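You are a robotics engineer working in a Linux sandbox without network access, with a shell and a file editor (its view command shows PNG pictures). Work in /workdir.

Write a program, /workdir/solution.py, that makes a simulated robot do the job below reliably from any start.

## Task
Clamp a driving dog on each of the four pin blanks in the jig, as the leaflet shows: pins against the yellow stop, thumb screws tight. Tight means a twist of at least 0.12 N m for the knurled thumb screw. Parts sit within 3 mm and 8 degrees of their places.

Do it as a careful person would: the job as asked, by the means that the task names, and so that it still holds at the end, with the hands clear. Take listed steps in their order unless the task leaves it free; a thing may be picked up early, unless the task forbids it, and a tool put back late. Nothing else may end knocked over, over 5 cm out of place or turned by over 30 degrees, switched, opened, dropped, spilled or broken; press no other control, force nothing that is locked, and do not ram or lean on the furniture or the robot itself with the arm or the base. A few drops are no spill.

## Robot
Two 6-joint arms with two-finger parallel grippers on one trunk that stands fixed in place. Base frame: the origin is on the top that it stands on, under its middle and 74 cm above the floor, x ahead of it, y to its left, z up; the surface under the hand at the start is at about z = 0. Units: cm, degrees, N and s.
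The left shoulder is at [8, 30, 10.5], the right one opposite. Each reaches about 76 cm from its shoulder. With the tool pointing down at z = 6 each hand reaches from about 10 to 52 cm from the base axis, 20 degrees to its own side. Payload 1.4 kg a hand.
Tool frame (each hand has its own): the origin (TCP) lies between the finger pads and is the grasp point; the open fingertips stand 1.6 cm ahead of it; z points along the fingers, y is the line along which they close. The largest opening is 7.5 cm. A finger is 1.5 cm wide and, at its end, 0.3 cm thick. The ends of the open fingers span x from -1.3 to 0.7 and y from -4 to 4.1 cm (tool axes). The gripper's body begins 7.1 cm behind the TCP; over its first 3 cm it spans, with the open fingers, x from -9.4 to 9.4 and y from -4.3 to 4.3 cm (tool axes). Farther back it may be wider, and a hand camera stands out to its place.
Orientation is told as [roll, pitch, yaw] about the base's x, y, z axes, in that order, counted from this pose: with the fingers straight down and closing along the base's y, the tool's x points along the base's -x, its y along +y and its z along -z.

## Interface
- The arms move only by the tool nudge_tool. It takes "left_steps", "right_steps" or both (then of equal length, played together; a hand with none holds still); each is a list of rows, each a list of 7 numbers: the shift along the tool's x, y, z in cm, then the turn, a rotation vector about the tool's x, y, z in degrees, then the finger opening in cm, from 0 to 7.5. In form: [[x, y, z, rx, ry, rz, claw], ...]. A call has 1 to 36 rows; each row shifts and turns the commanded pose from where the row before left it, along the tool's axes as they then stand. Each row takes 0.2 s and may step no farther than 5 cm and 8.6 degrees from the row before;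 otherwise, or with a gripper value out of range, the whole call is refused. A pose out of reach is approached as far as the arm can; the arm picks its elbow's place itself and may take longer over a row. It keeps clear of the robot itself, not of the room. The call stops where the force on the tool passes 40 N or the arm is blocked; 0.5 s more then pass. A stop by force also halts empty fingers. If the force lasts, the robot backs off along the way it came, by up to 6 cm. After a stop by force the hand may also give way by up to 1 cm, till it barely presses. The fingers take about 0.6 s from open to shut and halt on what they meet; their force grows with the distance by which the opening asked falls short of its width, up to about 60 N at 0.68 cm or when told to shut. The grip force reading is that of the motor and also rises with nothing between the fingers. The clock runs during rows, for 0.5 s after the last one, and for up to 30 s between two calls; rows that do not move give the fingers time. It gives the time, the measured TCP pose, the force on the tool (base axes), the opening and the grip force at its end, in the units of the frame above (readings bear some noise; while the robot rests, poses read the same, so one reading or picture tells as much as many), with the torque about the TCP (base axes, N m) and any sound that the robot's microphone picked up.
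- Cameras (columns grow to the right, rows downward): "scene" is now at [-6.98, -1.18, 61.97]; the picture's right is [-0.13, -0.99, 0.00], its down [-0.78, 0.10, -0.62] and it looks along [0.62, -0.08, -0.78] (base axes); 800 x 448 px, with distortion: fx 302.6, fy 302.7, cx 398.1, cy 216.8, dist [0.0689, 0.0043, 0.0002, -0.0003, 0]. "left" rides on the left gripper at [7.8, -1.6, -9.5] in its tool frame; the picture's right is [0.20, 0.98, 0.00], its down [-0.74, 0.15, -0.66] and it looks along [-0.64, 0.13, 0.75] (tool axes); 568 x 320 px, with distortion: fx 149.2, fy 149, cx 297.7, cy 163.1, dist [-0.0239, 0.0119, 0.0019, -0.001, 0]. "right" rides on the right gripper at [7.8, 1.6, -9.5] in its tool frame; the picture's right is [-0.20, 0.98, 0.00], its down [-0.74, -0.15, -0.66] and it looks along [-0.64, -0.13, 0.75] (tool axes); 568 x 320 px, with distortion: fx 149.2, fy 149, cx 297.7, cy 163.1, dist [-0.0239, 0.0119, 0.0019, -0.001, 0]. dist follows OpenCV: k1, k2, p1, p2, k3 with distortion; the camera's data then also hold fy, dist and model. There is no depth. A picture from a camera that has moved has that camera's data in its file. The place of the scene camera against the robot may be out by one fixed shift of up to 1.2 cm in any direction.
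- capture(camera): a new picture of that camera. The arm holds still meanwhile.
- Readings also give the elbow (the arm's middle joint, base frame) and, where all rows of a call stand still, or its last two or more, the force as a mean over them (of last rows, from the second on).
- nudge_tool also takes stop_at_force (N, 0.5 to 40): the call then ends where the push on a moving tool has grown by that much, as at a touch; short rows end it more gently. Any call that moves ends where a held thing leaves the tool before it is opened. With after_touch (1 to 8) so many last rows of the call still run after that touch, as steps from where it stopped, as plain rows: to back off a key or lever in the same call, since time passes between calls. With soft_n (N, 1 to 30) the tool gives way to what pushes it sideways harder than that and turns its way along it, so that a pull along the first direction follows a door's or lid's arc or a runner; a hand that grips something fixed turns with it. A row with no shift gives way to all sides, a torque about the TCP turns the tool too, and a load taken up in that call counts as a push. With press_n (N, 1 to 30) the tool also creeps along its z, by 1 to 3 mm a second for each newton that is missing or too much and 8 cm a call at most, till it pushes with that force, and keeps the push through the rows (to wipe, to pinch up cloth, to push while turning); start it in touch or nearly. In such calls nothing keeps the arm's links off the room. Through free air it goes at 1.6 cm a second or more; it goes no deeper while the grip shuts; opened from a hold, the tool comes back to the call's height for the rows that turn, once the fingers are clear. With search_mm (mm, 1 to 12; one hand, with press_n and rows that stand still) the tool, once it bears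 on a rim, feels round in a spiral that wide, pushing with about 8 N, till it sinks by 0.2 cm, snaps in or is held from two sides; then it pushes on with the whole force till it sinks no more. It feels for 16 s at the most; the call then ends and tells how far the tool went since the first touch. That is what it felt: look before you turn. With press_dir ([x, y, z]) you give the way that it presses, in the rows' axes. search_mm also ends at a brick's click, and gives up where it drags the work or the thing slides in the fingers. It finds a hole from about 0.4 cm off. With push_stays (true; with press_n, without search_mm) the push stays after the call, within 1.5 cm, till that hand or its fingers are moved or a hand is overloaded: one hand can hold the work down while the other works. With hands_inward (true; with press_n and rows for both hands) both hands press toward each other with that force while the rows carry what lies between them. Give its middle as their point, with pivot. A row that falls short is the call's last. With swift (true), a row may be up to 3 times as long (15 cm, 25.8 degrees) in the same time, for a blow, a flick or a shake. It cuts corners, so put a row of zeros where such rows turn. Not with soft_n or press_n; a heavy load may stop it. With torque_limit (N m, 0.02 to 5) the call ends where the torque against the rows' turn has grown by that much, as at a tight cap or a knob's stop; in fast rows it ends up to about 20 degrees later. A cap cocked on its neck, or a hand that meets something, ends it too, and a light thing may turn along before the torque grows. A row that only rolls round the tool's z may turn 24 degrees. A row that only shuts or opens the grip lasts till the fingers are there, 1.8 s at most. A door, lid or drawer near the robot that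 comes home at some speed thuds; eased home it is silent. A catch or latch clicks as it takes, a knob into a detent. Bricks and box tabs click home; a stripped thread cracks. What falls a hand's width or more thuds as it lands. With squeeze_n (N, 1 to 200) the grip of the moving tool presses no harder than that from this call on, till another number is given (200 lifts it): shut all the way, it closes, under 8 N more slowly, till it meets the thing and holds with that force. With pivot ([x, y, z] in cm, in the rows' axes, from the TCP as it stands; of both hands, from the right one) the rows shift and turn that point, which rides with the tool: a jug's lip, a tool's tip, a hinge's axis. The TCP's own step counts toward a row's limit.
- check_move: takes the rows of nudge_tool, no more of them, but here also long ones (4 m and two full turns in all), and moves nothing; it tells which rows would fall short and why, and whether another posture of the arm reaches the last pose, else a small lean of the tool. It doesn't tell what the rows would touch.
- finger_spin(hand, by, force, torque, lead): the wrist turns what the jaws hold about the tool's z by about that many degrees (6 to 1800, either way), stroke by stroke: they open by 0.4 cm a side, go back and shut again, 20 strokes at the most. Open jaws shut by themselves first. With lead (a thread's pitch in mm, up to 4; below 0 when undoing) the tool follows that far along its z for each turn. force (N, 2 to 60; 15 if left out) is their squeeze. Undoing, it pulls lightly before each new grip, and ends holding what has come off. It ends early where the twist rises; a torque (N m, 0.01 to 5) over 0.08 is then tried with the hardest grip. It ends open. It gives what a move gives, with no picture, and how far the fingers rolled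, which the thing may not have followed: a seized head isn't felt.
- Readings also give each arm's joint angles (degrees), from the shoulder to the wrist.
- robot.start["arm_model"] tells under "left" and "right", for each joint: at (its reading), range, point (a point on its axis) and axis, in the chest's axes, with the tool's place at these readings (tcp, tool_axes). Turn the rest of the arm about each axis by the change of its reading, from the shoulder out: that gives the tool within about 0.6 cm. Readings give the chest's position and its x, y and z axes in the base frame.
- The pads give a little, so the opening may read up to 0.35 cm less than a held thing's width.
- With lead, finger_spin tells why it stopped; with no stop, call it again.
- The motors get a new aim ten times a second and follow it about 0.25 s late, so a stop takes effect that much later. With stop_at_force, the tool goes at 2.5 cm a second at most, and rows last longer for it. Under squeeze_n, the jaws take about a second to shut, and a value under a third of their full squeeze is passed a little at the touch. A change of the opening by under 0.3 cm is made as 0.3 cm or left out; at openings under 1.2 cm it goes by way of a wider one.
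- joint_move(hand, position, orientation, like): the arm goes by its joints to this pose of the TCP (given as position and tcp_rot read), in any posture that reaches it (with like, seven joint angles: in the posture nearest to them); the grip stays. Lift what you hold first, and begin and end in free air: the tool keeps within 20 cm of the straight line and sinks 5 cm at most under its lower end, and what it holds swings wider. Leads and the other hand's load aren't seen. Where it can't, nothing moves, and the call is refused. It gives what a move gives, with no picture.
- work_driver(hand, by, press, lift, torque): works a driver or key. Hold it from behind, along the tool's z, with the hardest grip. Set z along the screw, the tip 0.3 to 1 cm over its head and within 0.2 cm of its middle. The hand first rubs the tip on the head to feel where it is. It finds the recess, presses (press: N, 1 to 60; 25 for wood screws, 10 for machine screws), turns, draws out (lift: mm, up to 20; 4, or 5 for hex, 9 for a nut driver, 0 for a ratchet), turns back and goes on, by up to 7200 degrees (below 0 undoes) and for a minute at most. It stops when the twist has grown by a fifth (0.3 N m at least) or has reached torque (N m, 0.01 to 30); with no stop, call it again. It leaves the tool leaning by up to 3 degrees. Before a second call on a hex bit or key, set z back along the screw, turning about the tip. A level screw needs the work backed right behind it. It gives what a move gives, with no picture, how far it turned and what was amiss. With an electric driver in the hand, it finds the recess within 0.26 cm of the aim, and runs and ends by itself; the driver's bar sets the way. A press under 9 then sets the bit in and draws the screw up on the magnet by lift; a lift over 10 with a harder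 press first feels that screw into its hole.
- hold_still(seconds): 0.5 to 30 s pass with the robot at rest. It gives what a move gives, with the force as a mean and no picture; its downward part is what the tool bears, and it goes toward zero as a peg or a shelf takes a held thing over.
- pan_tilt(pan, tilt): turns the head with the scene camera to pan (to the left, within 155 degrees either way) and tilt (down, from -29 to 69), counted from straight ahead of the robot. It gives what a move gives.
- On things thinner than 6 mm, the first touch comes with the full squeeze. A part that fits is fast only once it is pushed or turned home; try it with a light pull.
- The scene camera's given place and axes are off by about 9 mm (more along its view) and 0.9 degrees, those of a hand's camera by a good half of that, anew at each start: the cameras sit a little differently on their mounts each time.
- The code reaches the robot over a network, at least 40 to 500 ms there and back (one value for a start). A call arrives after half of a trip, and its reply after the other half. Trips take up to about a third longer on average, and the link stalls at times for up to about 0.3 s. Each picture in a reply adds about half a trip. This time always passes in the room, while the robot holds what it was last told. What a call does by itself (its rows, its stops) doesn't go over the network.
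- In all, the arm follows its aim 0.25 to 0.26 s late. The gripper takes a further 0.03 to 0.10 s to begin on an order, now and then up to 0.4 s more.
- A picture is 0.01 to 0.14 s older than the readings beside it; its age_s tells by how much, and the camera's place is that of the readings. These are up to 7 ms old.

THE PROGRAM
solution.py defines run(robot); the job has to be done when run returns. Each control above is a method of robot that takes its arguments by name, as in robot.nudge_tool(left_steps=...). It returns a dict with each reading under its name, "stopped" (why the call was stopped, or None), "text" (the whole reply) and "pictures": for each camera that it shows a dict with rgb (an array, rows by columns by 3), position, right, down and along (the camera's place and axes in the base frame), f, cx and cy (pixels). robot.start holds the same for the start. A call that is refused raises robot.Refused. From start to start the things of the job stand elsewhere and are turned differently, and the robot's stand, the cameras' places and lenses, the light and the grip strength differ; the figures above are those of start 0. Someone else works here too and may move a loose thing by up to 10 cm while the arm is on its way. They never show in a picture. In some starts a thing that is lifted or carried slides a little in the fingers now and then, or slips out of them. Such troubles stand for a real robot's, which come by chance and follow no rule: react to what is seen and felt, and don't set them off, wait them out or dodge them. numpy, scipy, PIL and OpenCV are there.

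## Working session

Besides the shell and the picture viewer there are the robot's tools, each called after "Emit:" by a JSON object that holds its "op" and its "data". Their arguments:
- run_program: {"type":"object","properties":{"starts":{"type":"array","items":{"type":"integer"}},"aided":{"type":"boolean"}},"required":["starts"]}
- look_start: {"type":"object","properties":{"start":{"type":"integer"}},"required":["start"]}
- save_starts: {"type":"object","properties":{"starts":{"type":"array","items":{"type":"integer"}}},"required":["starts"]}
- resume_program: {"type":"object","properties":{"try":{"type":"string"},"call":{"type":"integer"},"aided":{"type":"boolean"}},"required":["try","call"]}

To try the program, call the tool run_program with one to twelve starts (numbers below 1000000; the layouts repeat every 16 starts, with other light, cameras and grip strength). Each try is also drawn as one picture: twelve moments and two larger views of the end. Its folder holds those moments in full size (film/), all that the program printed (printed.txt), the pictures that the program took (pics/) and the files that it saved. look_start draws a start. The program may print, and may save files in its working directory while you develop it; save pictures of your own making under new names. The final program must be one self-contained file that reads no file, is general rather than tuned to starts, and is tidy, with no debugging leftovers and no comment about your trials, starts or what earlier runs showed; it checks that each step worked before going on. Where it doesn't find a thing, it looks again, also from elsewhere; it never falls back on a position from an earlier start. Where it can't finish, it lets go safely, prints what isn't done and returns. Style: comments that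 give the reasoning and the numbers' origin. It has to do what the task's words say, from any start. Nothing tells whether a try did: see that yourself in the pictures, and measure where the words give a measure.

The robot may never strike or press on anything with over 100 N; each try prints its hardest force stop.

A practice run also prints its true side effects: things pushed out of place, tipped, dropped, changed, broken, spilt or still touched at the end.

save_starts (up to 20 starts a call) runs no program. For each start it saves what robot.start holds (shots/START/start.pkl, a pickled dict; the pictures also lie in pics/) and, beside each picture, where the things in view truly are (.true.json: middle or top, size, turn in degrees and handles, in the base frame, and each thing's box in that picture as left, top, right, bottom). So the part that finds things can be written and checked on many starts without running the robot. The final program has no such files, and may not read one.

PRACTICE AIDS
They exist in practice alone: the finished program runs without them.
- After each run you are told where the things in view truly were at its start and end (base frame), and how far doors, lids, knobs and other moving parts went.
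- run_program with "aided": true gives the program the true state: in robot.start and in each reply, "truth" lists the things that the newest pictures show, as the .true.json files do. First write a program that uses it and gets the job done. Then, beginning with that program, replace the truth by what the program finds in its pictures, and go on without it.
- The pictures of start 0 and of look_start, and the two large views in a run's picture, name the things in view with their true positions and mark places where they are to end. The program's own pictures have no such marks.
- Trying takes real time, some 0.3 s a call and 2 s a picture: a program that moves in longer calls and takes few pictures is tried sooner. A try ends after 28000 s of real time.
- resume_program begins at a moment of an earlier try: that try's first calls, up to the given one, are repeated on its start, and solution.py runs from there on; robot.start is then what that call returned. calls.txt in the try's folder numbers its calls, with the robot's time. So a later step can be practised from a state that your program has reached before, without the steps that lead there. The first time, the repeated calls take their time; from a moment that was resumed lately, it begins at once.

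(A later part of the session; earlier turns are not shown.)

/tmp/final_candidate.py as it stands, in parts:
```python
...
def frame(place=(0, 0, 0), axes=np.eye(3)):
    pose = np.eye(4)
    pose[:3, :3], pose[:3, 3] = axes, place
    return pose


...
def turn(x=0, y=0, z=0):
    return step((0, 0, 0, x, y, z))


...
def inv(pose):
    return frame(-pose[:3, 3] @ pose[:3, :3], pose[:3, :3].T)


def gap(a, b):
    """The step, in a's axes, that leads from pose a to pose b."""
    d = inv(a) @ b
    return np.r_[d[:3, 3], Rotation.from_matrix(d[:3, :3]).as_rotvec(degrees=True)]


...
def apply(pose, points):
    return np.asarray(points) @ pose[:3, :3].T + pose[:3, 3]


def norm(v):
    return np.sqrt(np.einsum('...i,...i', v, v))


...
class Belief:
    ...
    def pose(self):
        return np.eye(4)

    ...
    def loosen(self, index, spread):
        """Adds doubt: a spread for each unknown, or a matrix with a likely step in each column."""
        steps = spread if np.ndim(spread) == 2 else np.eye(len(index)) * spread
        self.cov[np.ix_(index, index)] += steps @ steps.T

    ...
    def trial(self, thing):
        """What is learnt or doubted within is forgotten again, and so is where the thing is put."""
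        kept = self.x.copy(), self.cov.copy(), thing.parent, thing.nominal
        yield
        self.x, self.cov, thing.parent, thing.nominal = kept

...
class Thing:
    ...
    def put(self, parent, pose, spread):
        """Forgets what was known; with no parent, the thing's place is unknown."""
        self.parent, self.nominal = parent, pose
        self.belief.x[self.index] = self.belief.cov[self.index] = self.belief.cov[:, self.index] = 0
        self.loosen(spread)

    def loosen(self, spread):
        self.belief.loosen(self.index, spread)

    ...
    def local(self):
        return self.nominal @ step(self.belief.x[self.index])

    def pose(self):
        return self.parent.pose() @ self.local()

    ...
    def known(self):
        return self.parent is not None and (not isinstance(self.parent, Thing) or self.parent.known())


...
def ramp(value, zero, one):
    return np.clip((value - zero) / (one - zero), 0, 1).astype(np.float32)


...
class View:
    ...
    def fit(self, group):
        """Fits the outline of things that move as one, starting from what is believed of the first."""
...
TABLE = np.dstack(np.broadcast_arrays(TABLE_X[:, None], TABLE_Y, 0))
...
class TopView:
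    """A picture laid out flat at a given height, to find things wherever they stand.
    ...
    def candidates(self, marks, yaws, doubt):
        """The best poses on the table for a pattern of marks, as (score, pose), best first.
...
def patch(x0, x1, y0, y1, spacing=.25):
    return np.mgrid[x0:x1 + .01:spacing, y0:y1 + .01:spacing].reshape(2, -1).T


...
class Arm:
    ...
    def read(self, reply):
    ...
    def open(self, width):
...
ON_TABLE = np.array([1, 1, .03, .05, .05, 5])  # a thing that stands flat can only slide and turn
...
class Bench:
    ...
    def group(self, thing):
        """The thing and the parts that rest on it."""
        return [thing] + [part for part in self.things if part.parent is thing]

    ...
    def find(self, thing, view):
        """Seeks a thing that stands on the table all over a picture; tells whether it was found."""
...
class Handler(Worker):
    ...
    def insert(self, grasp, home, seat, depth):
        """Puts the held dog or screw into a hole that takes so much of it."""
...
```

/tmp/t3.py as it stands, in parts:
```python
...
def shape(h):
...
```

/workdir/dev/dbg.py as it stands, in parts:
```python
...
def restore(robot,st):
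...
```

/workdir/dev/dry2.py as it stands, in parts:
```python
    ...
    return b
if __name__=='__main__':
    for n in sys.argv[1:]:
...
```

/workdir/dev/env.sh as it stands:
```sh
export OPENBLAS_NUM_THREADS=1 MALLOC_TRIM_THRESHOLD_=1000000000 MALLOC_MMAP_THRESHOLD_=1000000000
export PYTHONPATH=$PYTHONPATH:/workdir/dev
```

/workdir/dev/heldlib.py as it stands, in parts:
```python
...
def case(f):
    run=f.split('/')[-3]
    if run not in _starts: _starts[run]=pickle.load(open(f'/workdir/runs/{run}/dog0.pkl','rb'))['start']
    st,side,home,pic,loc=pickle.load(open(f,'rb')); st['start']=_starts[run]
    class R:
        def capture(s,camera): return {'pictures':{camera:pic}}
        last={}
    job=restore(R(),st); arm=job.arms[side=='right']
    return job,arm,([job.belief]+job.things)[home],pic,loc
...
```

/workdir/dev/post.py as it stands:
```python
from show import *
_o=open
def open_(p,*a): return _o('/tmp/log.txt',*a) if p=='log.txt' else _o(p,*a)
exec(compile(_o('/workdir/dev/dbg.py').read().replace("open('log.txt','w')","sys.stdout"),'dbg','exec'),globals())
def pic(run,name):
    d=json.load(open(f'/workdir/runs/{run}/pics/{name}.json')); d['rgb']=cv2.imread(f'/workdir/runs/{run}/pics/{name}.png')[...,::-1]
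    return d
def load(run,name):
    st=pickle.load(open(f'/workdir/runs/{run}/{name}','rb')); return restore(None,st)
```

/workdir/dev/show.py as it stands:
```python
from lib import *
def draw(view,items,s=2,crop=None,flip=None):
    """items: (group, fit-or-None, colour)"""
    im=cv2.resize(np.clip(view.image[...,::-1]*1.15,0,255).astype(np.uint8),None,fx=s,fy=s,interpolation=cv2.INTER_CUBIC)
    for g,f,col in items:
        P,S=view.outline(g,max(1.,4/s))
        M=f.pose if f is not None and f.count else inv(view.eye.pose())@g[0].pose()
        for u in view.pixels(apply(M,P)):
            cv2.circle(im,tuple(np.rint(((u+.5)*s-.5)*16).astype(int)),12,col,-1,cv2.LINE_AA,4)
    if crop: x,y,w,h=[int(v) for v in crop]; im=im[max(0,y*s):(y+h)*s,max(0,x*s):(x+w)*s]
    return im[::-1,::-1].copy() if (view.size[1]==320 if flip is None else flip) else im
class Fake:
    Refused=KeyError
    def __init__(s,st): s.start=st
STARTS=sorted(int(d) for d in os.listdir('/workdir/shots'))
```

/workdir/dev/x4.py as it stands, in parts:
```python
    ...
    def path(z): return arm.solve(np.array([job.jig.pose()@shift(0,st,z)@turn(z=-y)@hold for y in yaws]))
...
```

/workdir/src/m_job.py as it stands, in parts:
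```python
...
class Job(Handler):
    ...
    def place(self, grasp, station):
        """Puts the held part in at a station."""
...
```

Emit:
{"op": "run_program", "data": {"starts": [0,2,3,4,6,9,12,15]}}

```text
start 0: the program ran to its end; ended at 1010 s after 561 calls; force stops 0; side effects: none; picture: runs/042_start0/film.png
truly, at the start (base frame, cm): tailed driving dog middle [20.6, -3.4, 3.7], turned -176.0 degrees; plain pin blank middle [79.5, 10.1, 2.6], turned -148.0 degrees; tailed driving dog middle [14.2, -3.9, 3.7], turned -176.0 degrees; plain pin blank middle [76.0, 7.8, 2.6], turned -148.0 degrees; tailed driving dog middle [21.0, -9.8, 3.7], turned -176.0 degrees; plain pin blank middle [72.4, 5.6, 2.6], turned -148.0 degrees; tailed driving dog middle [14.6, -10.3, 3.7], turned -176.0 degrees; plain pin blank middle [68.9, 3.3, 2.6], turned -148.0 degrees; knurled thumb screw middle [27.3, 15.3, 1.8], turned 152.0 degrees; knurled thumb screw middle [22.7, 17.7, 1.8], turned 152.0 degrees; knurled thumb screw middle [24.9, 10.7, 1.8], turned 152.0 degrees; knurled thumb screw middle [20.3, 13.1, 1.8], turned 152.0 degrees; screw block middle [23.8, 14.2, 0.9], turned 152.0 degrees; leaflet middle [64.5, -29.4, 13.3], turned -159.0 degrees; dog block middle [17.6, -6.8, 1.4], turned -176.0 degrees; pin rest middle [74.2, 6.7, 1.4], turned -148.0 degrees
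truly, at the end (base frame, cm): tailed driving dog middle [53.5, -5.4, 4.3], turned -180.0 degrees; plain pin blank middle [53.5, 0.0, 5.6], turned -180.0 degrees; tailed driving dog middle [32.5, -5.4, 4.3], turned -180.0 degrees; plain pin blank middle [46.5, 0.0, 5.6], turned -180.0 degrees; tailed driving dog middle [46.5, -5.4, 4.3], turned -179.0 degrees; plain pin blank middle [32.5, 0.0, 5.6], turned -180.0 degrees; tailed driving dog middle [39.5, -5.4, 4.3], turned -180.0 degrees; plain pin blank middle [39.5, 0.0, 5.6], turned 180.0 degrees; knurled thumb screw middle [46.5, -5.4, 8.2], turned 120.0 degrees; knurled thumb screw middle [22.7, 17.7, 1.8], turned 152.0 degrees; knurled thumb screw middle [39.5, -5.4, 8.2], turned 130.0 degrees; knurled thumb screw middle [32.5, -5.4, 8.2], turned 119.0 degrees; screw block middle [23.8, 14.2, 0.9], turned 152.0 degrees; dog block middle [17.6, -6.8, 1.4], turned -176.0 degrees; leaflet middle [64.5, -29.4, 13.3], turned -159.0 degrees
collected
calls 561 views 187 real 1118 cpu 166

start 2: the program ran to its end; ended at 993 s after 505 calls; force stops 0; side effects: none; picture: runs/042_start2/film.png
truly, at the start (base frame, cm): tailed driving dog middle [16.3, -5.4, 3.7], turned -170.0 degrees; plain pin blank middle [79.9, 6.8, 2.6], turned -149.0 degrees; tailed driving dog middle [10.0, -6.5, 3.7], turned -170.0 degrees; plain pin blank middle [76.3, 4.6, 2.6], turned -149.0 degrees; tailed driving dog middle [17.3, -11.7, 3.7], turned -170.0 degrees; plain pin blank middle [72.7, 2.4, 2.6], turned -149.0 degrees; tailed driving dog middle [11.0, -12.8, 3.7], turned -170.0 degrees; plain pin blank middle [69.2, 0.2, 2.6], turned -149.0 degrees; knurled thumb screw middle [31.7,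 19.3, 1.8], turned -163.0 degrees; knurled thumb screw middle [26.7, 17.7, 1.8], turned -163.0 degrees; knurled thumb screw middle [33.2, 14.3, 1.8], turned -163.0 degrees; knurled thumb screw middle [28.3, 12.8, 1.8], turned -163.0 degrees; screw block middle [30.0, 16.0, 0.9], turned -163.0 degrees; dog block middle [13.6, -9.1, 1.4], turned -170.0 degrees; pin rest middle [74.5, 3.5, 1.4], turned -149.0 degrees
truly, at the end (base frame, cm): tailed driving dog middle [46.5, -5.4, 4.3], turned -180.0 degrees; plain pin blank middle [53.5, 0.0, 5.6], turned -180.0 degrees; tailed driving dog middle [32.5, -5.4, 4.3], turned -180.0 degrees; plain pin blank middle [46.5, 0.0, 5.6], turned -180.0 degrees; tailed driving dog middle [53.5, -5.4, 4.3], turned 180.0 degrees; plain pin blank middle [39.5, 0.0, 5.6], turned 0.0 degrees; tailed driving dog middle [39.5, -5.4, 4.3], turned 180.0 degrees; plain pin blank middle [32.5, 0.0, 5.6], turned 0.0 degrees; knurled thumb screw middle [32.5, -5.4, 8.2], turned 169.0 degrees; knurled thumb screw middle [26.6, 17.7, 1.8], turned -162.0 degrees; knurled thumb screw middle [39.5, -5.4, 8.2], turned -180.0 degrees; knurled thumb screw middle [46.5, -5.4, 8.2], turned 170.0 degrees; screw block middle [29.9, 16.0, 0.9], turned -162.0 degrees; dog block middle [13.6, -9.1, 1.4], turned -170.0 degrees
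collected
calls 505 views 178 real 1078 cpu 159

start 3: the program ran to its end; ended at 891 s after 471 calls; force stops 0; side effects: none; picture: runs/042_start3/film.png
truly, at the start (base frame, cm): tailed driving dog middle [23.4, -60.8, 3.7], turned -73.0 degrees; plain pin blank middle [22.0, -0.7, 2.6], turned -97.0 degrees; tailed driving dog middle [25.3, -66.9, 3.7], turned -73.0 degrees; plain pin blank middle [21.4, -4.8, 2.6], turned -97.0 degrees; tailed driving dog middle [29.5, -58.9, 3.7], turned -73.0 degrees; plain pin blank middle [20.9, -9.0, 2.6], turned -97.0 degrees; tailed driving dog middle [31.4, -65.0, 3.7], turned -73.0 degrees; plain pin blank middle [20.4, -13.2, 2.6], turned -97.0 degrees; knurled thumb screw middle [2.2, -53.4, 1.8], turned -99.0 degrees; knurled thumb screw middle [1.4, -58.5, 1.8], turned -99.0 degrees; knurled thumb screw middle [7.3, -54.2, 1.8], turned -99.0 degrees; knurled thumb screw middle [6.5, -59.3, 1.8], turned -99.0 degrees; leaflet middle [49.2, -47.6, 13.3], turned -92.0 degrees; brown crate middle [57.0, 15.5, 5.2], turned -87.0 degrees; pin rest middle [21.2, -6.9, 1.4], turned -97.0 degrees; dog block middle [27.4, -62.9, 1.4], turned -73.0 degrees
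truly, at the end (base frame, cm): tailed driving dog middle [25.4, -26.5, 4.3], turned 90.0 degrees; plain pin blank middle [20.0, -33.5, 5.6], turned 90.0 degrees; tailed driving dog middle [25.4, -33.5, 4.3], turned -90.0 degrees; plain pin blank middle [20.0, -40.5, 5.6], turned -90.0 degrees; tailed driving dog middle [25.4, -40.5, 4.3], turned -90.0 degrees; plain pin blank middle [20.0, -47.5, 5.6], turned -90.0 degrees; tailed driving dog middle [25.4, -47.5, 4.3], turned -90.0 degrees; plain pin blank middle [20.0, -26.5, 5.6], turned -90.0 degrees; knurled thumb screw middle [25.4, -40.5, 8.2], turned -31.0 degrees; knurled thumb screw middle [25.4, -47.5, 8.2], turned -41.0 degrees; knurled thumb screw middle [7.3, -54.2, 1.8], turned -99.0 degrees; screw block middle [4.4, -56.4, 0.9], turned -99.0 degrees; dog block middle [27.4, -62.9, 1.4], turned -73.0 degrees; pin rest middle [21.2, -6.9, 1.4], turned -97.0 degrees; brown crate middle [57.0, 15.5, 5.2], turned -87.0 degrees; leaflet middle [49.2, -47.6, 13.3], turned -92.0 degrees
collected
calls 471 views 178 real 1024 cpu 171

start 4: the program ran to its end; ended at 833 s after 466 calls; force stops 0; side effects: none; picture: runs/042_start4/film.png
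truly, at the start (base frame, cm): tailed driving dog middle [33.3, -41.8, 3.7], turned -67.0 degrees; plain pin blank middle [31.5, 31.6, 2.6], turned -73.0 degrees; tailed driving dog middle [35.8, -47.7, 3.7], turned -67.0 degrees; plain pin blank middle [32.8, 27.6, 2.6], turned -73.0 degrees; tailed driving dog middle [39.2, -39.4, 3.7], turned -67.0 degrees; plain pin blank middle [34.0, 23.6, 2.6], turned -73.0 degrees; tailed driving dog middle [41.7, -45.3, 3.7], turned -67.0 degrees; plain pin blank middle [35.2, 19.6, 2.6], turned -73.0 degrees; knurled thumb screw middle [19.1, -38.8, 1.8], turned -80.0 degrees; knurled thumb screw middle [20.0, -43.9, 1.8], turned -80.0 degrees; knurled thumb screw middle [24.2, -37.9, 1.8], turned -80.0 degrees; knurled thumb screw middle [25.1, -43.0, 1.8], turned -80.0 degrees; pin rest middle [33.4, 25.6, 1.4], turned -73.0 degrees; screw block middle [22.1, -40.9, 0.9], turned -80.0 degrees; dog block middle [37.5, -43.5, 1.4], turned -67.0 degrees; brown crate middle [67.0, 35.5, 5.2], turned -87.0 degrees
truly, at the end (base frame, cm): tailed driving dog middle [35.4, -20.5, 4.3], turned -90.0 degrees; plain pin blank middle [30.0, -13.5, 5.6], turned -90.0 degrees; tailed driving dog middle [35.4, -6.5, 4.3], turned 90.0 degrees; plain pin blank middle [30.0, -20.5, 5.6], turned -90.0 degrees; tailed driving dog middle [35.4, -27.5, 4.3], turned -90.0 degrees; plain pin blank middle [30.0, -27.5, 5.6], turned -90.0 degrees; tailed driving dog middle [35.4, -13.5, 4.3], turned 90.0 degrees; plain pin blank middle [30.0, -6.5, 5.6], turned -90.0 degrees; knurled thumb screw middle [19.1, -38.8, 1.8], turned -80.0 degrees; knurled thumb screw middle [35.4, -20.5, 8.2], turned -19.0 degrees; knurled thumb screw middle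 [35.4, -27.5, 8.2], turned -50.0 degrees; knurled thumb screw middle [35.4, -6.5, 8.2], turned -11.0 degrees; pin rest middle [33.4, 25.6, 1.4], turned -73.0 degrees; screw block middle [22.1, -40.9, 0.9], turned -80.0 degrees; dog block middle [37.5, -43.5, 1.4], turned -67.0 degrees; leaflet middle [56.3, -13.4, 13.3], turned -91.0 degrees
collected
calls 466 views 176 real 963 cpu 144

start 6: the program ran to its end; ended at 756 s after 467 calls; force stops 0; side effects: none; picture: runs/042_start6/film.png
truly, at the start (base frame, cm): tailed driving dog middle [35.5, -58.8, 3.7], turned -89.0 degrees; plain pin blank middle [36.9, -3.7, 2.6], turned -115.0 degrees; tailed driving dog middle [35.6, -65.2, 3.7], turned -89.0 degrees; plain pin blank middle [35.1, -7.5, 2.6], turned -115.0 degrees; tailed driving dog middle [41.9, -58.7, 3.7], turned -89.0 degrees; plain pin blank middle [33.3, -11.3, 2.6], turned -115.0 degrees; tailed driving dog middle [42.0, -65.1, 3.7], turned -89.0 degrees; plain pin blank middle [31.6, -15.1, 2.6], turned -115.0 degrees; knurled thumb screw middle [22.6, -59.5, 1.8], turned -77.0 degrees; knurled thumb screw middle [23.7, -64.6, 1.8], turned -77.0 degrees; knurled thumb screw middle [27.6, -58.4, 1.8], turned -77.0 degrees; knurled thumb screw middle [28.8, -63.4, 1.8], turned -77.0 degrees; leaflet middle [57.2, -32.0, 13.3], turned -87.0 degrees; pin rest middle [34.2, -9.4, 1.4], turned -115.0 degrees; brown crate middle [67.0, 15.5, 5.2], turned -87.0 degrees; dog block middle [38.8, -62.0, 1.4], turned -89.0 degrees
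truly, at the end (base frame, cm): tailed driving dog middle [35.4, -26.5, 4.3], turned 90.0 degrees; plain pin blank middle [30.0, -40.5, 5.6], turned -90.0 degrees; tailed driving dog middle [35.4, -40.5, 4.3], turned -88.0 degrees; plain pin blank middle [30.0, -26.5, 5.6], turned -90.0 degrees; tailed driving dog middle [35.4, -33.5, 4.3], turned -90.0 degrees; plain pin blank middle [30.0, -33.5, 5.6], turned -90.0 degrees; tailed driving dog middle [35.4, -47.5, 4.3], turned -90.0 degrees; plain pin blank middle [30.0, -47.5, 5.6], turned -90.0 degrees; knurled thumb screw middle [35.4, -47.5, 8.2], turned -43.0 degrees; knurled thumb screw middle [35.4, -26.5, 8.2], turned 0.0 degrees; knurled thumb screw middle [35.4, -40.5, 8.2], turned 170.0 degrees; knurled thumb screw middle [28.8, -63.4, 1.8], turned -77.0 degrees; screw block middle [25.7, -61.5, 0.9], turned -77.0 degrees; pin rest middle [34.2, -9.5, 1.4], turned -115.0 degrees; leaflet middle [57.2, -32.0, 13.3], turned -87.0 degrees; dog block middle [38.8, -61.9, 1.4], turned -89.0 degrees
collected
calls 467 views 180 real 964 cpu 161

start 9: the program ran to its end; ended at 1052 s after 498 calls; force stops 0; side effects: none; picture: runs/042_start9/film.png
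truly, at the start (base frame, cm): tailed driving dog middle [35.2, -38.6, 3.7], turned -102.0 degrees; plain pin blank middle [31.8, 28.4, 2.6], turned -118.0 degrees; tailed driving dog middle [33.9, -44.9, 3.7], turned -102.0 degrees; plain pin blank middle [29.8, 24.7, 2.6], turned -118.0 degrees; tailed driving dog middle [41.5, -40.0, 3.7], turned -102.0 degrees; plain pin blank middle [27.8, 21.0, 2.6], turned -118.0 degrees; tailed driving dog middle [40.2, -46.2, 3.7], turned -102.0 degrees; plain pin blank middle [25.8, 17.3, 2.6], turned -118.0 degrees; knurled thumb screw middle [22.3, -37.4, 1.8], turned -111.0 degrees; knurled thumb screw middle [20.4, -42.3, 1.8], turned -111.0 degrees; knurled thumb screw middle [27.1, -39.3, 1.8], turned -111.0 degrees; knurled thumb screw middle [25.3, -44.2, 1.8], turned -111.0 degrees; pin rest middle [28.8, 22.8, 1.4], turned -118.0 degrees; screw block middle [23.8, -40.8, 0.9], turned -111.0 degrees; dog block middle [37.7, -42.4, 1.4], turned -102.0 degrees; brown crate middle [67.0, 35.5, 5.2], turned -87.0 degrees
truly, at the end (base frame, cm): tailed driving dog middle [35.4, -20.5, 4.3], turned 90.0 degrees; plain pin blank middle [30.0, -6.5, 5.6], turned -90.0 degrees; tailed driving dog middle [35.4, -6.5, 4.3], turned 90.0 degrees; plain pin blank middle [30.0, -20.5, 5.6], turned -90.0 degrees; tailed driving dog middle [35.4, -13.5, 4.3], turned -90.0 degrees; plain pin blank middle [30.0, -13.5, 5.6], turned -90.0 degrees; tailed driving dog middle [35.4, -27.5, 4.3], turned -90.0 degrees; plain pin blank middle [30.0, -27.5, 5.6], turned 90.0 degrees; knurled thumb screw middle [35.4, -27.5, 8.2], turned -70.0 degrees; knurled thumb screw middle [35.4, -20.5, 8.2], turned -50.0 degrees; knurled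 thumb screw middle [35.4, -13.5, 8.2], turned -60.0 degrees; knurled thumb screw middle [25.2, -44.1, 1.8], turned -111.0 degrees; pin rest middle [28.8, 22.8, 1.4], turned -118.0 degrees; screw block middle [23.7, -40.8, 0.9], turned -111.0 degrees; dog block middle [37.7, -42.4, 1.4], turned -102.0 degrees; leaflet middle [59.5, -16.0, 13.3], turned -82.0 degrees
collected
calls 498 views 185 real 1136 cpu 203

start 12: the program ran to its end; ended at 876 s after 482 calls; force stops 0; side effects: none; picture: runs/042_start12/film.png
truly, at the start (base frame, cm): tailed driving dog middle [24.8, -59.3, 3.7], turned -102.0 degrees; plain pin blank middle [21.7, -0.7, 2.6], turned -102.0 degrees; tailed driving dog middle [23.5, -65.5, 3.7], turned -102.0 degrees; plain pin blank middle [20.8, -4.8, 2.6], turned -102.0 degrees; tailed driving dog middle [31.1, -60.6, 3.7], turned -102.0 degrees; plain pin blank middle [19.9, -8.9, 2.6], turned -102.0 degrees; tailed driving dog middle [29.8, -66.9, 3.7], turned -102.0 degrees; plain pin blank middle [19.0, -13.0, 2.6], turned -102.0 degrees; knurled thumb screw middle [7.5, -56.6, 1.8], turned -89.0 degrees; knurled thumb screw middle [7.5, -61.8, 1.8], turned -89.0 degrees; knurled thumb screw middle [12.7, -56.6, 1.8], turned -89.0 degrees; knurled thumb screw middle [12.7, -61.8, 1.8], turned -89.0 degrees; screw block middle [10.1, -59.2, 0.9], turned -89.0 degrees; dog block middle [27.3, -63.1, 1.4], turned -102.0 degrees; brown crate middle [57.0, 15.5, 5.2], turned -87.0 degrees; pin rest middle [20.4, -6.9, 1.4], turned -102.0 degrees
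truly, at the end (base frame, cm): tailed driving dog middle [25.4, -26.5, 4.3], turned 90.0 degrees; plain pin blank middle [20.0, -26.5, 5.6], turned 90.0 degrees; tailed driving dog middle [25.4, -40.5, 4.3], turned -90.0 degrees; plain pin blank middle [20.0, -33.5, 5.6], turned 90.0 degrees; tailed driving dog middle [25.4, -33.5, 4.3], turned -90.0 degrees; plain pin blank middle [20.0, -47.5, 5.6], turned 90.0 degrees; tailed driving dog middle [25.4, -47.5, 4.3], turned -90.0 degrees; plain pin blank middle [20.0, -40.5, 5.6], turned -90.0 degrees; knurled thumb screw middle [25.4, -33.5, 8.2], turned -20.0 degrees; knurled thumb screw middle [12.7, -56.6, 1.8], turned -89.0 degrees; knurled thumb screw middle [25.4, -47.5, 8.2], turned -50.0 degrees; screw block middle [10.1, -59.2, 0.9], turned -89.0 degrees; dog block middle [27.3, -63.1, 1.4], turned -102.0 degrees; pin rest middle [20.4, -6.9, 1.4], turned -102.0 degrees; brown crate middle [57.0, 15.5, 5.2], turned -87.0 degrees
collected
calls 482 views 183 real 1114 cpu 224

start 15: the program ran to its end; ended at 870 s after 560 calls; force stops 0; side effects: none; picture: runs/042_start15/film.png
truly, at the start (base frame, cm): tailed driving dog middle [20.2, -5.9, 3.7], turned 175.0 degrees; plain pin blank middle [81.1, 12.4, 2.6], turned 169.0 degrees; tailed driving dog middle [13.9, -5.3, 3.7], turned 175.0 degrees; plain pin blank middle [77.0, 13.2, 2.6], turned 169.0 degrees; tailed driving dog middle [19.7, -12.3, 3.7], turned 175.0 degrees; plain pin blank middle [72.9, 14.0, 2.6], turned 169.0 degrees; tailed driving dog middle [13.3, -11.7, 3.7], turned 175.0 degrees; plain pin blank middle [68.7, 14.7, 2.6], turned 169.0 degrees; knurled thumb screw middle [24.4, 19.1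, 1.8], turned -172.0 degrees; knurled thumb screw middle [19.3, 18.4, 1.8], turned -172.0 degrees; knurled thumb screw middle [25.2, 13.9, 1.8], turned -172.0 degrees; knurled thumb screw middle [20.0, 13.2, 1.8], turned -172.0 degrees; screw block middle [22.2, 16.2, 0.9], turned -172.0 degrees; leaflet middle [54.4, -23.5, 13.3], turned -174.0 degrees; dog block middle [16.8, -8.8, 1.4], turned 175.0 degrees; pin rest middle [74.9, 13.6, 1.4], turned 169.0 degrees
truly, at the end (base frame, cm): tailed driving dog middle [46.5, -5.4, 4.3], turned -180.0 degrees; plain pin blank middle [53.5, 0.0, 5.6], turned -180.0 degrees; tailed driving dog middle [32.5, -5.4, 4.3], turned 0.0 degrees; plain pin blank middle [46.5, 0.0, 5.6], turned -180.0 degrees; tailed driving dog middle [53.5, -5.4, 4.3], turned 180.0 degrees; plain pin blank middle [39.5, 0.0, 5.6], turned -180.0 degrees; tailed driving dog middle [39.5, -5.4, 4.3], turned -180.0 degrees; plain pin blank middle [32.5, 0.0, 5.6], turned -180.0 degrees; knurled thumb screw middle [32.5, -5.4, 8.2], turned 169.0 degrees; knurled thumb screw middle [19.3, 18.3, 1.8], turned -172.0 degrees; knurled thumb screw middle [39.5, -5.4, 8.2], turned 160.0 degrees; knurled thumb screw middle [46.5, -5.4, 8.2], turned 150.0 degrees; dog block middle [16.8, -8.8, 1.4], turned 175.0 degrees; screw block middle [22.2, 16.1, 0.9], turned -172.0 degrees; leaflet middle [54.4, -23.5, 13.3], turned -174.0 degrees
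collected
calls 560 views 190 real 1047 cpu 169
```

```bash
cd /workdir; . dev/env.sh; diff /tmp/plans_old.txt /tmp/plans_new.txt; wc -l /tmp/plans_new.txt; cat > dev/refind.py <<'E'
"""re-finding of moved, nearly empty stores on the views of run 042"""
import sys,time,glob; sys.path.insert(0,'/workdir/dev')
exec(open('/workdir/dev/post.py').read())
log=lambda *a:None
def cases(pat):
    for run in sorted(glob.glob('/workdir/runs/042_start*')):
        start=pickle.load(open(run+'/dog0.pkl','rb'))['start']
        for f in sorted(glob.glob(f'{run}/look/{pat}_*.pkl')):
            st,side,p=pickle.load(open(f,'rb')); st['start']=start; p['rgb']=cv2.imdecode(p['rgb'],1)
            job=restore(None,st); arm=side and job.arms[side=='right']
            kind=os.path.basename(f).split('_')[0][:-1]
            yield run[-2:].strip('t')+' '+os.path.basename(f)[:-4]+' '+(side or 'scene').ljust(5),job,job.stores[kind],job.view(arm,p)
def displace(job,store,seed,most=25):
    rng=np.random.default_rng(seed); true=store.local()
    fake=frame(rng.uniform(3,10)*turn(z=rng.uniform(0,360))[:3,0])@true@turn(z=rng.uniform(-most,most))
    store.put(job.belief,fake,ON_TABLE); return true
if __name__=='__main__':
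    tally={}
    for k,(name,job,store,view) in enumerate(cases(sys.argv[1])):
        with job.belief.trial(store):
            store.loosen(ON_TABLE/3); f=view.fit(job.group(store))
        true=displace(job,store,k,float(sys.argv[2]) if len(sys.argv)>2 else 25); t=time.process_time()
        ok=job.find(store,view); t=time.process_time()-t; res='-'
        if ok:
            g=gap(true,store.pose()); res='ok' if norm(g[:2])<1.5 and abs(g[5])<6 else f'WRONG {g[[0,1,5]].round(1)}'
            store.loosen(ON_TABLE/9); h=view.fit(job.group(store)); res+=f' n={h.count} q={h.quality:.2f}'
        elif f.count>100 and f.quality>.6: res='missed'
        tally[res.split()[0]]=tally.get(res.split()[0],0)+1
        print(name,f'true n={f.count} q={f.quality:.2f} t={t:.1f}',res,flush=True)
    print(tally)
E
(python dev/refind.py pin1 > /tmp/rf_pin1.txt; python dev/refind.py pin2 > /tmp/rf_pin2.txt) & (python dev/refind.py dog1 > /tmp/rf_dog1.txt;  python dev/refind.py screw1 > /tmp/rf_screw1.txt); wait; tail -n1 /tmp/rf_*.txt; grep -h WRONG /tmp/rf_*.txt
```

```text
8c8
< 038_start353 3 1 -3.5 right [-0.44  0.29  0.89] [-0.26 -0.3  -0.92]
---
> 038_start353 3 1 -3.5 left [-0.44  0.    0.94] [-0.26  0.   -0.97]
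15,17c15,17
< 038_start355 2 1 -3.5 right [-0.57  0.    0.98] [-0.13  0.   -0.99]
< 038_start355 3 2 -10.5 right [-0.57  0.15  0.97] [-0.13 -0.16 -0.98]
< 038_start356 0 3 10.5 left [-0.57  0.    0.98] [-0.13  0.   -0.99]
---
> 038_start355 2 1 -10.5 right [-0.57  0.    0.98] [-0.13  0.   -0.99]
> 038_start355 3 2 -10.5 right [-0.57  0.    0.98] [-0.13  0.   -0.99]
> 038_start356 0 1 10.5 left [-0.57  0.    0.98] [-0.13  0.   -0.99]
21c21
< 038_start357 0 3 10.5 left [-0.57  0.    0.98] [-0.13  0.   -0.99]
---
> 038_start357 0 2 10.5 left [-0.57  0.    0.98] [-0.13  0.   -0.99]
25c25
< 038_start358 0 1 -10.5 right [-0.57  0.    0.98] [-0.13  0.   -0.99]
---
> 038_start358 0 0 10.5 right [-0.57  0.    0.98] [-0.13  0.   -0.99]
27c27
< 038_start358 2 2 -3.5 right [-0.57  0.15  0.97] [-0.13 -0.16 -0.98]
---
> 038_start358 2 2 10.5 right [-0.57  0.    0.98] [-0.13  0.   -0.99]
29,31c29,31
< 038_start359 0 2 10.5 left [-0.57  0.    0.98] [-0.13  0.   -0.99]
< 038_start359 1 3 3.5 left [-0.57  0.    0.98] [-0.13  0.   -0.99]
< 038_start359 2 1 -3.5 left [-0.44  0.    0.94] [-0.26  0.   -0.97]
---
> 038_start359 0 3 10.5 left [-0.57  0.    0.98] [-0.13  0.   -0.99]
> 038_start359 1 1 3.5 left [-0.57  0.    0.98] [-0.13  0.   -0.99]
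> 038_start359 2 0 -10.5 right [0.57 0.3  0.93] [ 0.13 -0.31 -0.94]
49c49
< 036_start321 0 3 10.5 left [-0.57  0.    0.98] [-0.13  0.   -0.99]
---
> 036_start321 0 2 10.5 left [-0.57  0.    0.98] [-0.13  0.   -0.99]
52c52
< 036_start321 3 1 -3.5 right [-0.44  0.29  0.89] [-0.26 -0.3  -0.92]
---
> 036_start321 3 1 -3.5 left [-0.44  0.    0.94] [-0.26  0.   -0.97]
59c59
< 036_start323 2 0 3.5 right [-1.63  0.    1.  ] [ 0.13 -0.   -0.99]
---
> 036_start323 2 3 3.5 right [1.63 0.   1.  ] [-0.13  0.   -0.99]
61,63c61,63
< 036_start326 0 1 3.5 right [-0.57  0.    0.98] [-0.13  0.   -0.99]
< 036_start326 1 0 10.5 right [-0.57  0.    0.98] [-0.13  0.   -0.99]
< 036_start326 2 2 -3.5 right [-0.57  0.15  0.97] [-0.13 -0.16 -0.98]
---
> 036_start326 0 0 3.5 right [-0.57  0.    0.98] [-0.13  0.   -0.99]
> 036_start326 1 0 -3.5 right [-0.57  0.    0.98] [-0.13  0.   -0.99]
> 036_start326 2 3 -10.5 right [-0.57  0.15  0.97] [-0.13 -0.16 -0.98]
65,67c65,67
< 036_start327 0 2 10.5 left [-0.57  0.    0.98] [-0.13  0.   -0.99]
< 036_start327 1 3 3.5 left [-0.57  0.    0.98] [-0.13  0.   -0.99]
< 036_start327 2 1 -3.5 left [-0.44  0.    0.94] [-0.26  0.   -0.97]
---
> 036_start327 0 3 10.5 left [-0.57  0.    0.98] [-0.13  0.   -0.99]
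> 036_start327 1 1 3.5 left [-0.57  0.    0.98] [-0.13  0.   -0.99]
> 036_start327 2 0 -10.5 right [0.57 0.3  0.93] [ 0.13 -0.31 -0.94]
68 /tmp/plans_new.txt
==> /tmp/rf_dog1.txt <==
{'ok': 32, '-': 51, 'missed': 5}

==> /tmp/rf_pin1.txt <==
{'-': 35, 'missed': 43, 'WRONG': 2, 'ok': 8}

==> /tmp/rf_pin2.txt <==
{'-': 40, 'missed': 14, 'ok': 34}

==> /tmp/rf_screw1.txt <==
{'ok': 35, '-': 44, 'WRONG': 7, 'missed': 2}
12 pin1_06 scene true n=421 q=0.81 t=0.7 WRONG [   1.   -45.7 -167.4] n=15 q=1.00
12 pin1_08 scene true n=421 q=0.81 t=0.7 WRONG [   1.   -45.7 -167.2] n=0 q=0.00
{'-': 35, 'missed': 43, 'WRONG': 2, 'ok': 8}
12 screw1_00 scene true n=0 q=0.00 t=0.7 WRONG [42.7 66.2  5.9] n=97 q=0.54
12 screw1_04 scene true n=14 q=0.78 t=0.7 WRONG [43.7 66.3  4.4] n=95 q=0.57
12 screw1_08 scene true n=57 q=0.90 t=0.7 WRONG [50.1 55.3 -0.1] n=62 q=0.59
3 screw1_00 scene true n=39 q=0.85 t=0.7 WRONG [ 68.4 -38.1  12.7] n=92 q=0.56
3 screw1_03 scene true n=29 q=0.78 t=0.7 WRONG [  72.   -45.6 -166.3] n=111 q=0.60
4 screw1_03 scene true n=0 q=0.00 t=0.7 WRONG [61.1 44.4 -6. ] n=47 q=0.42
9 screw1_04 scene true n=52 q=0.84 t=0.5 WRONG [ 0.2  0.  90.1] n=67 q=0.62
{'ok': 35, '-': 44, 'WRONG': 7, 'missed': 2}
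```

```bash
cd /workdir; . dev/env.sh; cat > /tmp/t4.py <<'E'
import sys; sys.path.insert(0,'/workdir/dev')
exec(open('/workdir/dev/refind.py').read().split("if __name__")[0])
def pat(places,v):
    def around(points): return np.concatenate([points + place[:2, 3] for place in places])
    def both(x,y0,y1): return np.r_[patch(-x,x,y0,y1),patch(-x,x,-y1,-y0)]
    w=v['w']
    m=[('lines', 2.6, around(patch(-.6, .6, -7, 7)), w),('lines', 2.6, around(np.r_[patch(1.8, 2.4, -7, 7), patch(-2.4, -1.8, -7, 7)]), -w*v.get('fl',1))]
    if v.get('r'): m+=[('lines',1.4,np.r_[both(8,3.3,3.6),both(8,4.85,5.15)],-v['r']),('lines',1.4,np.r_[both(8,0,2),both(8,6.5,7.5)],v['r'])]
    if v.get('t'): m+=[('lines',2.6,both(8,3.9,4.5),v['t']),('lines',2.6,np.r_[both(8,1.5,2),both(8,6.5,7)],-v['t'])]
    return m
V=[dict(w=2),dict(w=2,r=2),dict(w=1,r=2),dict(w=1,r=2,t=1),dict(w=1,r=2,t=2),dict(w=2,r=2,t=2),dict(w=.7,r=3,t=2)]
for k,(name,job,store,view) in enumerate(cases(sys.argv[1])):
    if k%2!=int(sys.argv[2]): continue
    group=job.group(store)
    with job.belief.trial(store):
        store.loosen(ON_TABLE/3); f=view.fit(group)
    if f.count<100 or f.quality<.6: continue
    true=displace(job,store,k); before=store.local(); store.parent=None
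    doubt=9*ramp(norm(TABLE-before[:3,3]),12,25)
    for other in (job.jig,*job.stores.values()):
        if other.known():
            middle, half, _ = other.shape.hull
            doubt += 9 * (abs(apply(inv(other.pose() @ middle), TABLE)) < half + 3)[..., :2].all(2)
    heading = gap(np.eye(4), before)[5]
    yaws = [(heading + yaw, min(abs(yaw) / 300, .1)) for yaw in range(-180, 180, 6)]
    top=TopView(view); row=[]
    for v in V:
        c=list(islice(top.candidates(pat([p.nominal for p in group[1:]],v),yaws,doubt),6))
        good=[norm(gap(true,p)[:2])<3 and abs(gap(true,p)[5])<12 for s,p in c]
        r=good.index(True) if any(good) else 9
        row.append(f'{r} {c[r][0] if r<9 else 0:.2f}/{max([s for (s,p),g in zip(c,good) if not g]):.2f}')
    print(name,f.count,' | '.join(row),flush=True)
E
python /tmp/t4.py pin1 0 > /tmp/o0.txt & python /tmp/t4.py pin1 1 > /tmp/o1.txt; wait; sort /tmp/o0.txt /tmp/o1.txt
```

```text
0 pin1_01 left  493 9 0.00/1.12 | 9 0.00/1.46 | 9 0.00/1.00 | 9 0.00/1.34 | 9 0.00/1.71 | 9 0.00/2.17 | 1 1.71/1.92
0 pin1_02 right 187 0 0.68/0.63 | 0 1.12/0.80 | 0 0.76/0.52 | 0 0.74/0.48 | 0 0.71/0.44 | 0 1.07/0.80 | 0 0.85/0.66
0 pin1_05 right 190 5 0.75/1.31 | 1 1.23/1.31 | 0 0.87/0.63 | 0 0.85/0.60 | 0 0.83/0.60 | 1 1.19/1.31 | 0 0.98/0.72
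0 pin1_06 scene 206 1 0.96/0.96 | 0 1.40/1.15 | 0 0.97/0.77 | 0 0.80/0.76 | 0 1.21/0.95 | 0 1.68/1.31 | 0 1.04/0.91
0 pin1_08 scene 206 2 0.87/0.97 | 0 1.33/1.14 | 0 0.92/0.76 | 0 0.78/0.72 | 0 1.13/0.98 | 0 1.56/1.36 | 0 1.06/0.89
0 pin1_10 scene 206 1 0.86/0.96 | 0 1.30/1.09 | 0 0.88/0.66 | 0 0.77/0.76 | 0 1.14/0.86 | 0 1.59/1.29 | 0 1.02/0.89
12 pin1_00 scene 422 9 0.00/1.17 | 0 1.94/1.20 | 0 1.48/0.87 | 0 1.34/0.72 | 0 1.54/0.90 | 0 1.98/1.21 | 0 1.77/1.17
12 pin1_01 left  437 9 0.00/1.34 | 1 1.43/1.62 | 1 1.08/1.17 | 1 0.88/0.91 | 0 1.47/1.29 | 0 1.84/1.72 | 0 1.34/1.09
12 pin1_04 scene 421 9 0.00/1.20 | 0 1.84/1.28 | 0 1.40/0.84 | 0 1.26/0.71 | 0 1.44/0.88 | 0 1.88/1.31 | 0 1.65/1.16
12 pin1_06 scene 421 9 0.00/1.14 | 0 1.91/1.10 | 0 1.47/0.88 | 0 1.20/0.65 | 0 1.37/0.80 | 0 1.78/1.04 | 0 1.55/1.05
12 pin1_07 left  445 9 0.00/1.37 | 1 1.56/1.65 | 1 1.18/1.19 | 0 0.98/0.92 | 0 1.48/1.36 | 0 1.88/1.81 | 0 1.42/1.14
12 pin1_08 scene 421 9 0.00/1.20 | 0 1.97/1.28 | 0 1.51/0.86 | 0 1.32/0.71 | 0 1.52/0.85 | 0 1.96/1.28 | 0 1.75/1.11
12 pin1_10 scene 421 9 0.00/1.17 | 0 1.80/1.22 | 0 1.37/0.83 | 0 1.29/0.71 | 0 1.48/0.88 | 0 1.92/1.19 | 0 1.69/1.17
15 pin1_06 scene 225 1 0.98/1.03 | 0 1.56/1.10 | 0 1.10/0.80 | 0 1.04/0.56 | 0 1.42/0.70 | 0 1.91/1.19 | 0 1.37/0.78
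15 pin1_08 scene 225 1 0.98/1.05 | 0 1.46/1.28 | 0 1.00/0.89 | 0 0.90/0.73 | 0 1.22/1.01 | 0 1.64/1.36 | 0 1.21/1.00
15 pin1_10 scene 225 1 1.01/1.04 | 0 1.59/1.23 | 0 1.13/0.88 | 0 0.98/0.69 | 0 1.35/0.95 | 0 1.86/1.31 | 0 1.26/0.94
2 pin1_01 left  510 9 0.00/1.19 | 2 1.21/1.57 | 1 1.03/1.13 | 1 1.47/1.60 | 1 1.95/2.08 | 1 2.11/2.51 | 1 2.33/2.35
2 pin1_02 right 140 1 0.66/0.97 | 1 0.98/1.11 | 0 0.64/0.57 | 0 0.67/0.61 | 0 0.69/0.66 | 1 1.03/1.16 | 0 0.79/0.60
2 pin1_05 right 130 3 0.63/1.12 | 1 1.11/1.15 | 0 0.80/0.62 | 0 0.78/0.69 | 0 0.77/0.75 | 1 1.08/1.25 | 0 0.93/0.71
2 pin1_06 scene 251 4 1.02/1.28 | 0 1.63/1.50 | 0 1.16/1.06 | 1 0.91/0.93 | 0 1.42/1.29 | 0 1.96/1.72 | 0 1.21/1.11
2 pin1_08 scene 251 4 1.03/1.28 | 0 1.61/1.49 | 0 1.15/1.05 | 0 0.88/0.85 | 0 1.38/1.27 | 0 1.93/1.69 | 0 1.18/1.10
2 pin1_10 scene 215 9 0.00/1.30 | 3 1.24/1.49 | 0 0.90/0.84 | 1 0.72/0.97 | 0 1.15/1.10 | 1 1.60/1.75 | 1 0.95/1.04
3 pin1_00 scene 345 0 1.05/0.95 | 0 1.91/1.58 | 0 1.42/1.08 | 0 1.19/0.88 | 0 1.38/1.01 | 0 1.83/1.45 | 0 1.53/1.05
3 pin1_01 left  614 1 1.12/1.12 | 0 1.44/1.31 | 1 0.90/0.91 | 0 0.95/0.93 | 0 1.33/1.24 | 0 1.92/1.85 | 0 1.18/1.15
3 pin1_03 scene 316 4 0.51/0.66 | 0 1.20/0.87 | 0 0.90/0.65 | 0 0.94/0.63 | 0 0.98/0.68 | 0 1.28/0.89 | 0 1.18/0.86
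3 pin1_04 scene 348 0 1.06/0.93 | 0 1.95/1.56 | 0 1.45/1.07 | 0 1.15/0.88 | 0 1.36/0.99 | 0 1.83/1.44 | 0 1.48/1.04
3 pin1_06 scene 348 0 1.01/0.74 | 0 1.88/1.17 | 0 1.40/0.77 | 0 1.11/0.78 | 0 1.30/0.91 | 0 1.80/1.31 | 0 1.37/0.96
3 pin1_07 left  597 9 0.00/1.09 | 9 0.00/1.31 | 9 0.00/0.87 | 1 0.86/0.87 | 0 1.24/1.07 | 0 1.67/1.63 | 0 1.17/1.13
3 pin1_08 scene 348 0 1.06/0.95 | 0 1.94/1.57 | 0 1.44/1.08 | 0 1.16/0.89 | 0 1.37/1.00 | 0 1.80/1.44 | 0 1.50/1.05
3 pin1_10 scene 348 0 0.92/0.91 | 0 1.69/1.52 | 0 1.23/1.04 | 0 1.01/0.85 | 0 1.20/0.97 | 0 1.70/1.45 | 0 1.25/1.05
4 pin1_01 left  205 9 0.00/0.94 | 9 0.00/1.03 | 9 0.00/0.62 | 9 0.00/0.71 | 9 0.00/0.81 | 9 0.00/1.22 | 9 0.00/0.94
4 pin1_07 left  520 0 1.21/1.13 | 0 1.90/1.86 | 0 1.33/1.30 | 0 1.29/1.19 | 0 1.40/1.30 | 0 2.00/1.91 | 0 1.51/1.39
4 pin1_10 scene 309 0 0.92/0.84 | 0 1.68/1.50 | 0 1.22/1.05 | 0 0.94/0.80 | 0 1.03/0.87 | 0 1.50/1.33 | 0 1.04/0.90
6 pin1_00 scene 351 9 0.00/1.19 | 0 1.52/1.19 | 0 1.21/0.80 | 3 0.55/0.79 | 0 1.02/0.75 | 0 1.32/1.26 | 2 0.81/1.13
6 pin1_01 left  518 3 1.01/1.22 | 0 1.76/1.48 | 0 1.30/0.99 | 0 1.76/1.25 | 0 2.23/1.54 | 0 2.69/1.84 | 0 2.51/1.88
6 pin1_02 right 542 1 1.15/1.26 | 0 1.71/1.34 | 0 1.18/0.98 | 0 1.02/0.74 | 0 1.45/1.17 | 0 2.03/1.53 | 0 1.28/1.05
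6 pin1_03 scene 416 9 0.00/1.01 | 0 1.73/0.98 | 0 1.38/0.80 | 0 0.96/0.51 | 0 1.20/0.78 | 0 1.51/1.06 | 0 1.34/0.96
6 pin1_04 scene 352 9 0.00/1.24 | 0 1.55/1.24 | 0 1.25/0.81 | 0 0.84/0.61 | 0 1.04/0.75 | 0 1.34/1.33 | 0 1.15/0.83
6 pin1_05 right 382 0 1.15/0.99 | 0 1.44/0.96 | 0 0.84/0.49 | 0 0.96/0.51 | 0 1.14/0.60 | 0 1.65/1.13 | 0 1.12/0.69
6 pin1_06 scene 351 9 0.00/1.25 | 0 1.64/1.54 | 0 1.33/0.97 | 1 0.84/0.96 | 0 1.08/1.07 | 1 1.38/1.68 | 0 1.17/1.07
6 pin1_07 left  463 1 0.91/1.06 | 1 1.27/1.46 | 1 0.85/0.92 | 0 1.00/0.92 | 0 1.15/1.02 | 0 1.57/1.53 | 0 1.26/1.13
6 pin1_08 scene 351 9 0.00/0.94 | 0 1.60/0.97 | 0 1.28/0.86 | 0 0.85/0.56 | 0 1.04/0.70 | 0 1.35/1.08 | 0 1.13/0.87
6 pin1_09 right 341 9 0.00/1.27 | 9 0.00/1.27 | 9 0.00/0.65 | 9 0.00/0.68 | 9 0.00/0.75 | 9 0.00/1.41 | 9 0.00/0.69
6 pin1_10 scene 351 9 0.00/1.33 | 1 1.58/1.64 | 0 1.26/1.04 | 1 0.85/1.04 | 1 1.03/1.16 | 3 1.33/1.80 | 1 1.12/1.13
9 pin1_00 scene 274 0 1.17/1.14 | 0 1.83/1.54 | 0 1.22/0.95 | 0 1.36/0.99 | 0 1.50/1.03 | 0 2.10/1.62 | 0 1.65/1.14
9 pin1_01 left  483 0 1.25/1.14 | 0 2.23/1.92 | 0 1.60/1.32 | 0 1.26/1.00 | 0 1.39/1.10 | 0 1.99/1.68 | 0 1.30/1.00
9 pin1_03 scene 357 1 1.25/1.30 | 0 2.01/1.79 | 0 1.39/1.14 | 0 1.45/1.29 | 0 1.72/1.46 | 0 2.38/2.15 | 0 1.84/1.53
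9 pin1_04 scene 275 1 1.23/1.26 | 0 1.76/1.69 | 0 1.15/1.05 | 0 1.18/0.96 | 0 1.28/1.00 | 0 1.89/1.64 | 0 1.37/1.01
9 pin1_05 right 229 9 0.00/0.43 | 9 0.00/0.52 | 9 0.00/0.33 | 9 0.00/0.38 | 9 0.00/0.44 | 9 0.00/0.65 | 9 0.00/0.49
9 pin1_06 scene 275 0 1.27/1.25 | 0 1.92/1.69 | 0 1.29/1.05 | 0 1.40/1.08 | 0 1.53/1.08 | 0 2.17/1.70 | 0 1.67/1.17
9 pin1_07 left  489 0 1.14/1.05 | 0 2.19/1.89 | 0 1.63/1.34 | 0 1.18/0.94 | 0 1.50/1.15 | 0 2.04/1.69 | 0 1.43/1.08
9 pin1_08 scene 275 0 1.26/1.25 | 0 1.79/1.63 | 0 1.21/0.99 | 0 1.31/1.04 | 0 1.44/1.08 | 0 2.03/1.64 | 0 1.56/1.19
9 pin1_10 scene 261 0 1.22/1.21 | 0 1.80/1.57 | 0 1.16/0.97 | 0 1.21/0.94 | 0 1.29/0.98 | 0 1.89/1.62 | 0 1.36/1.06
```

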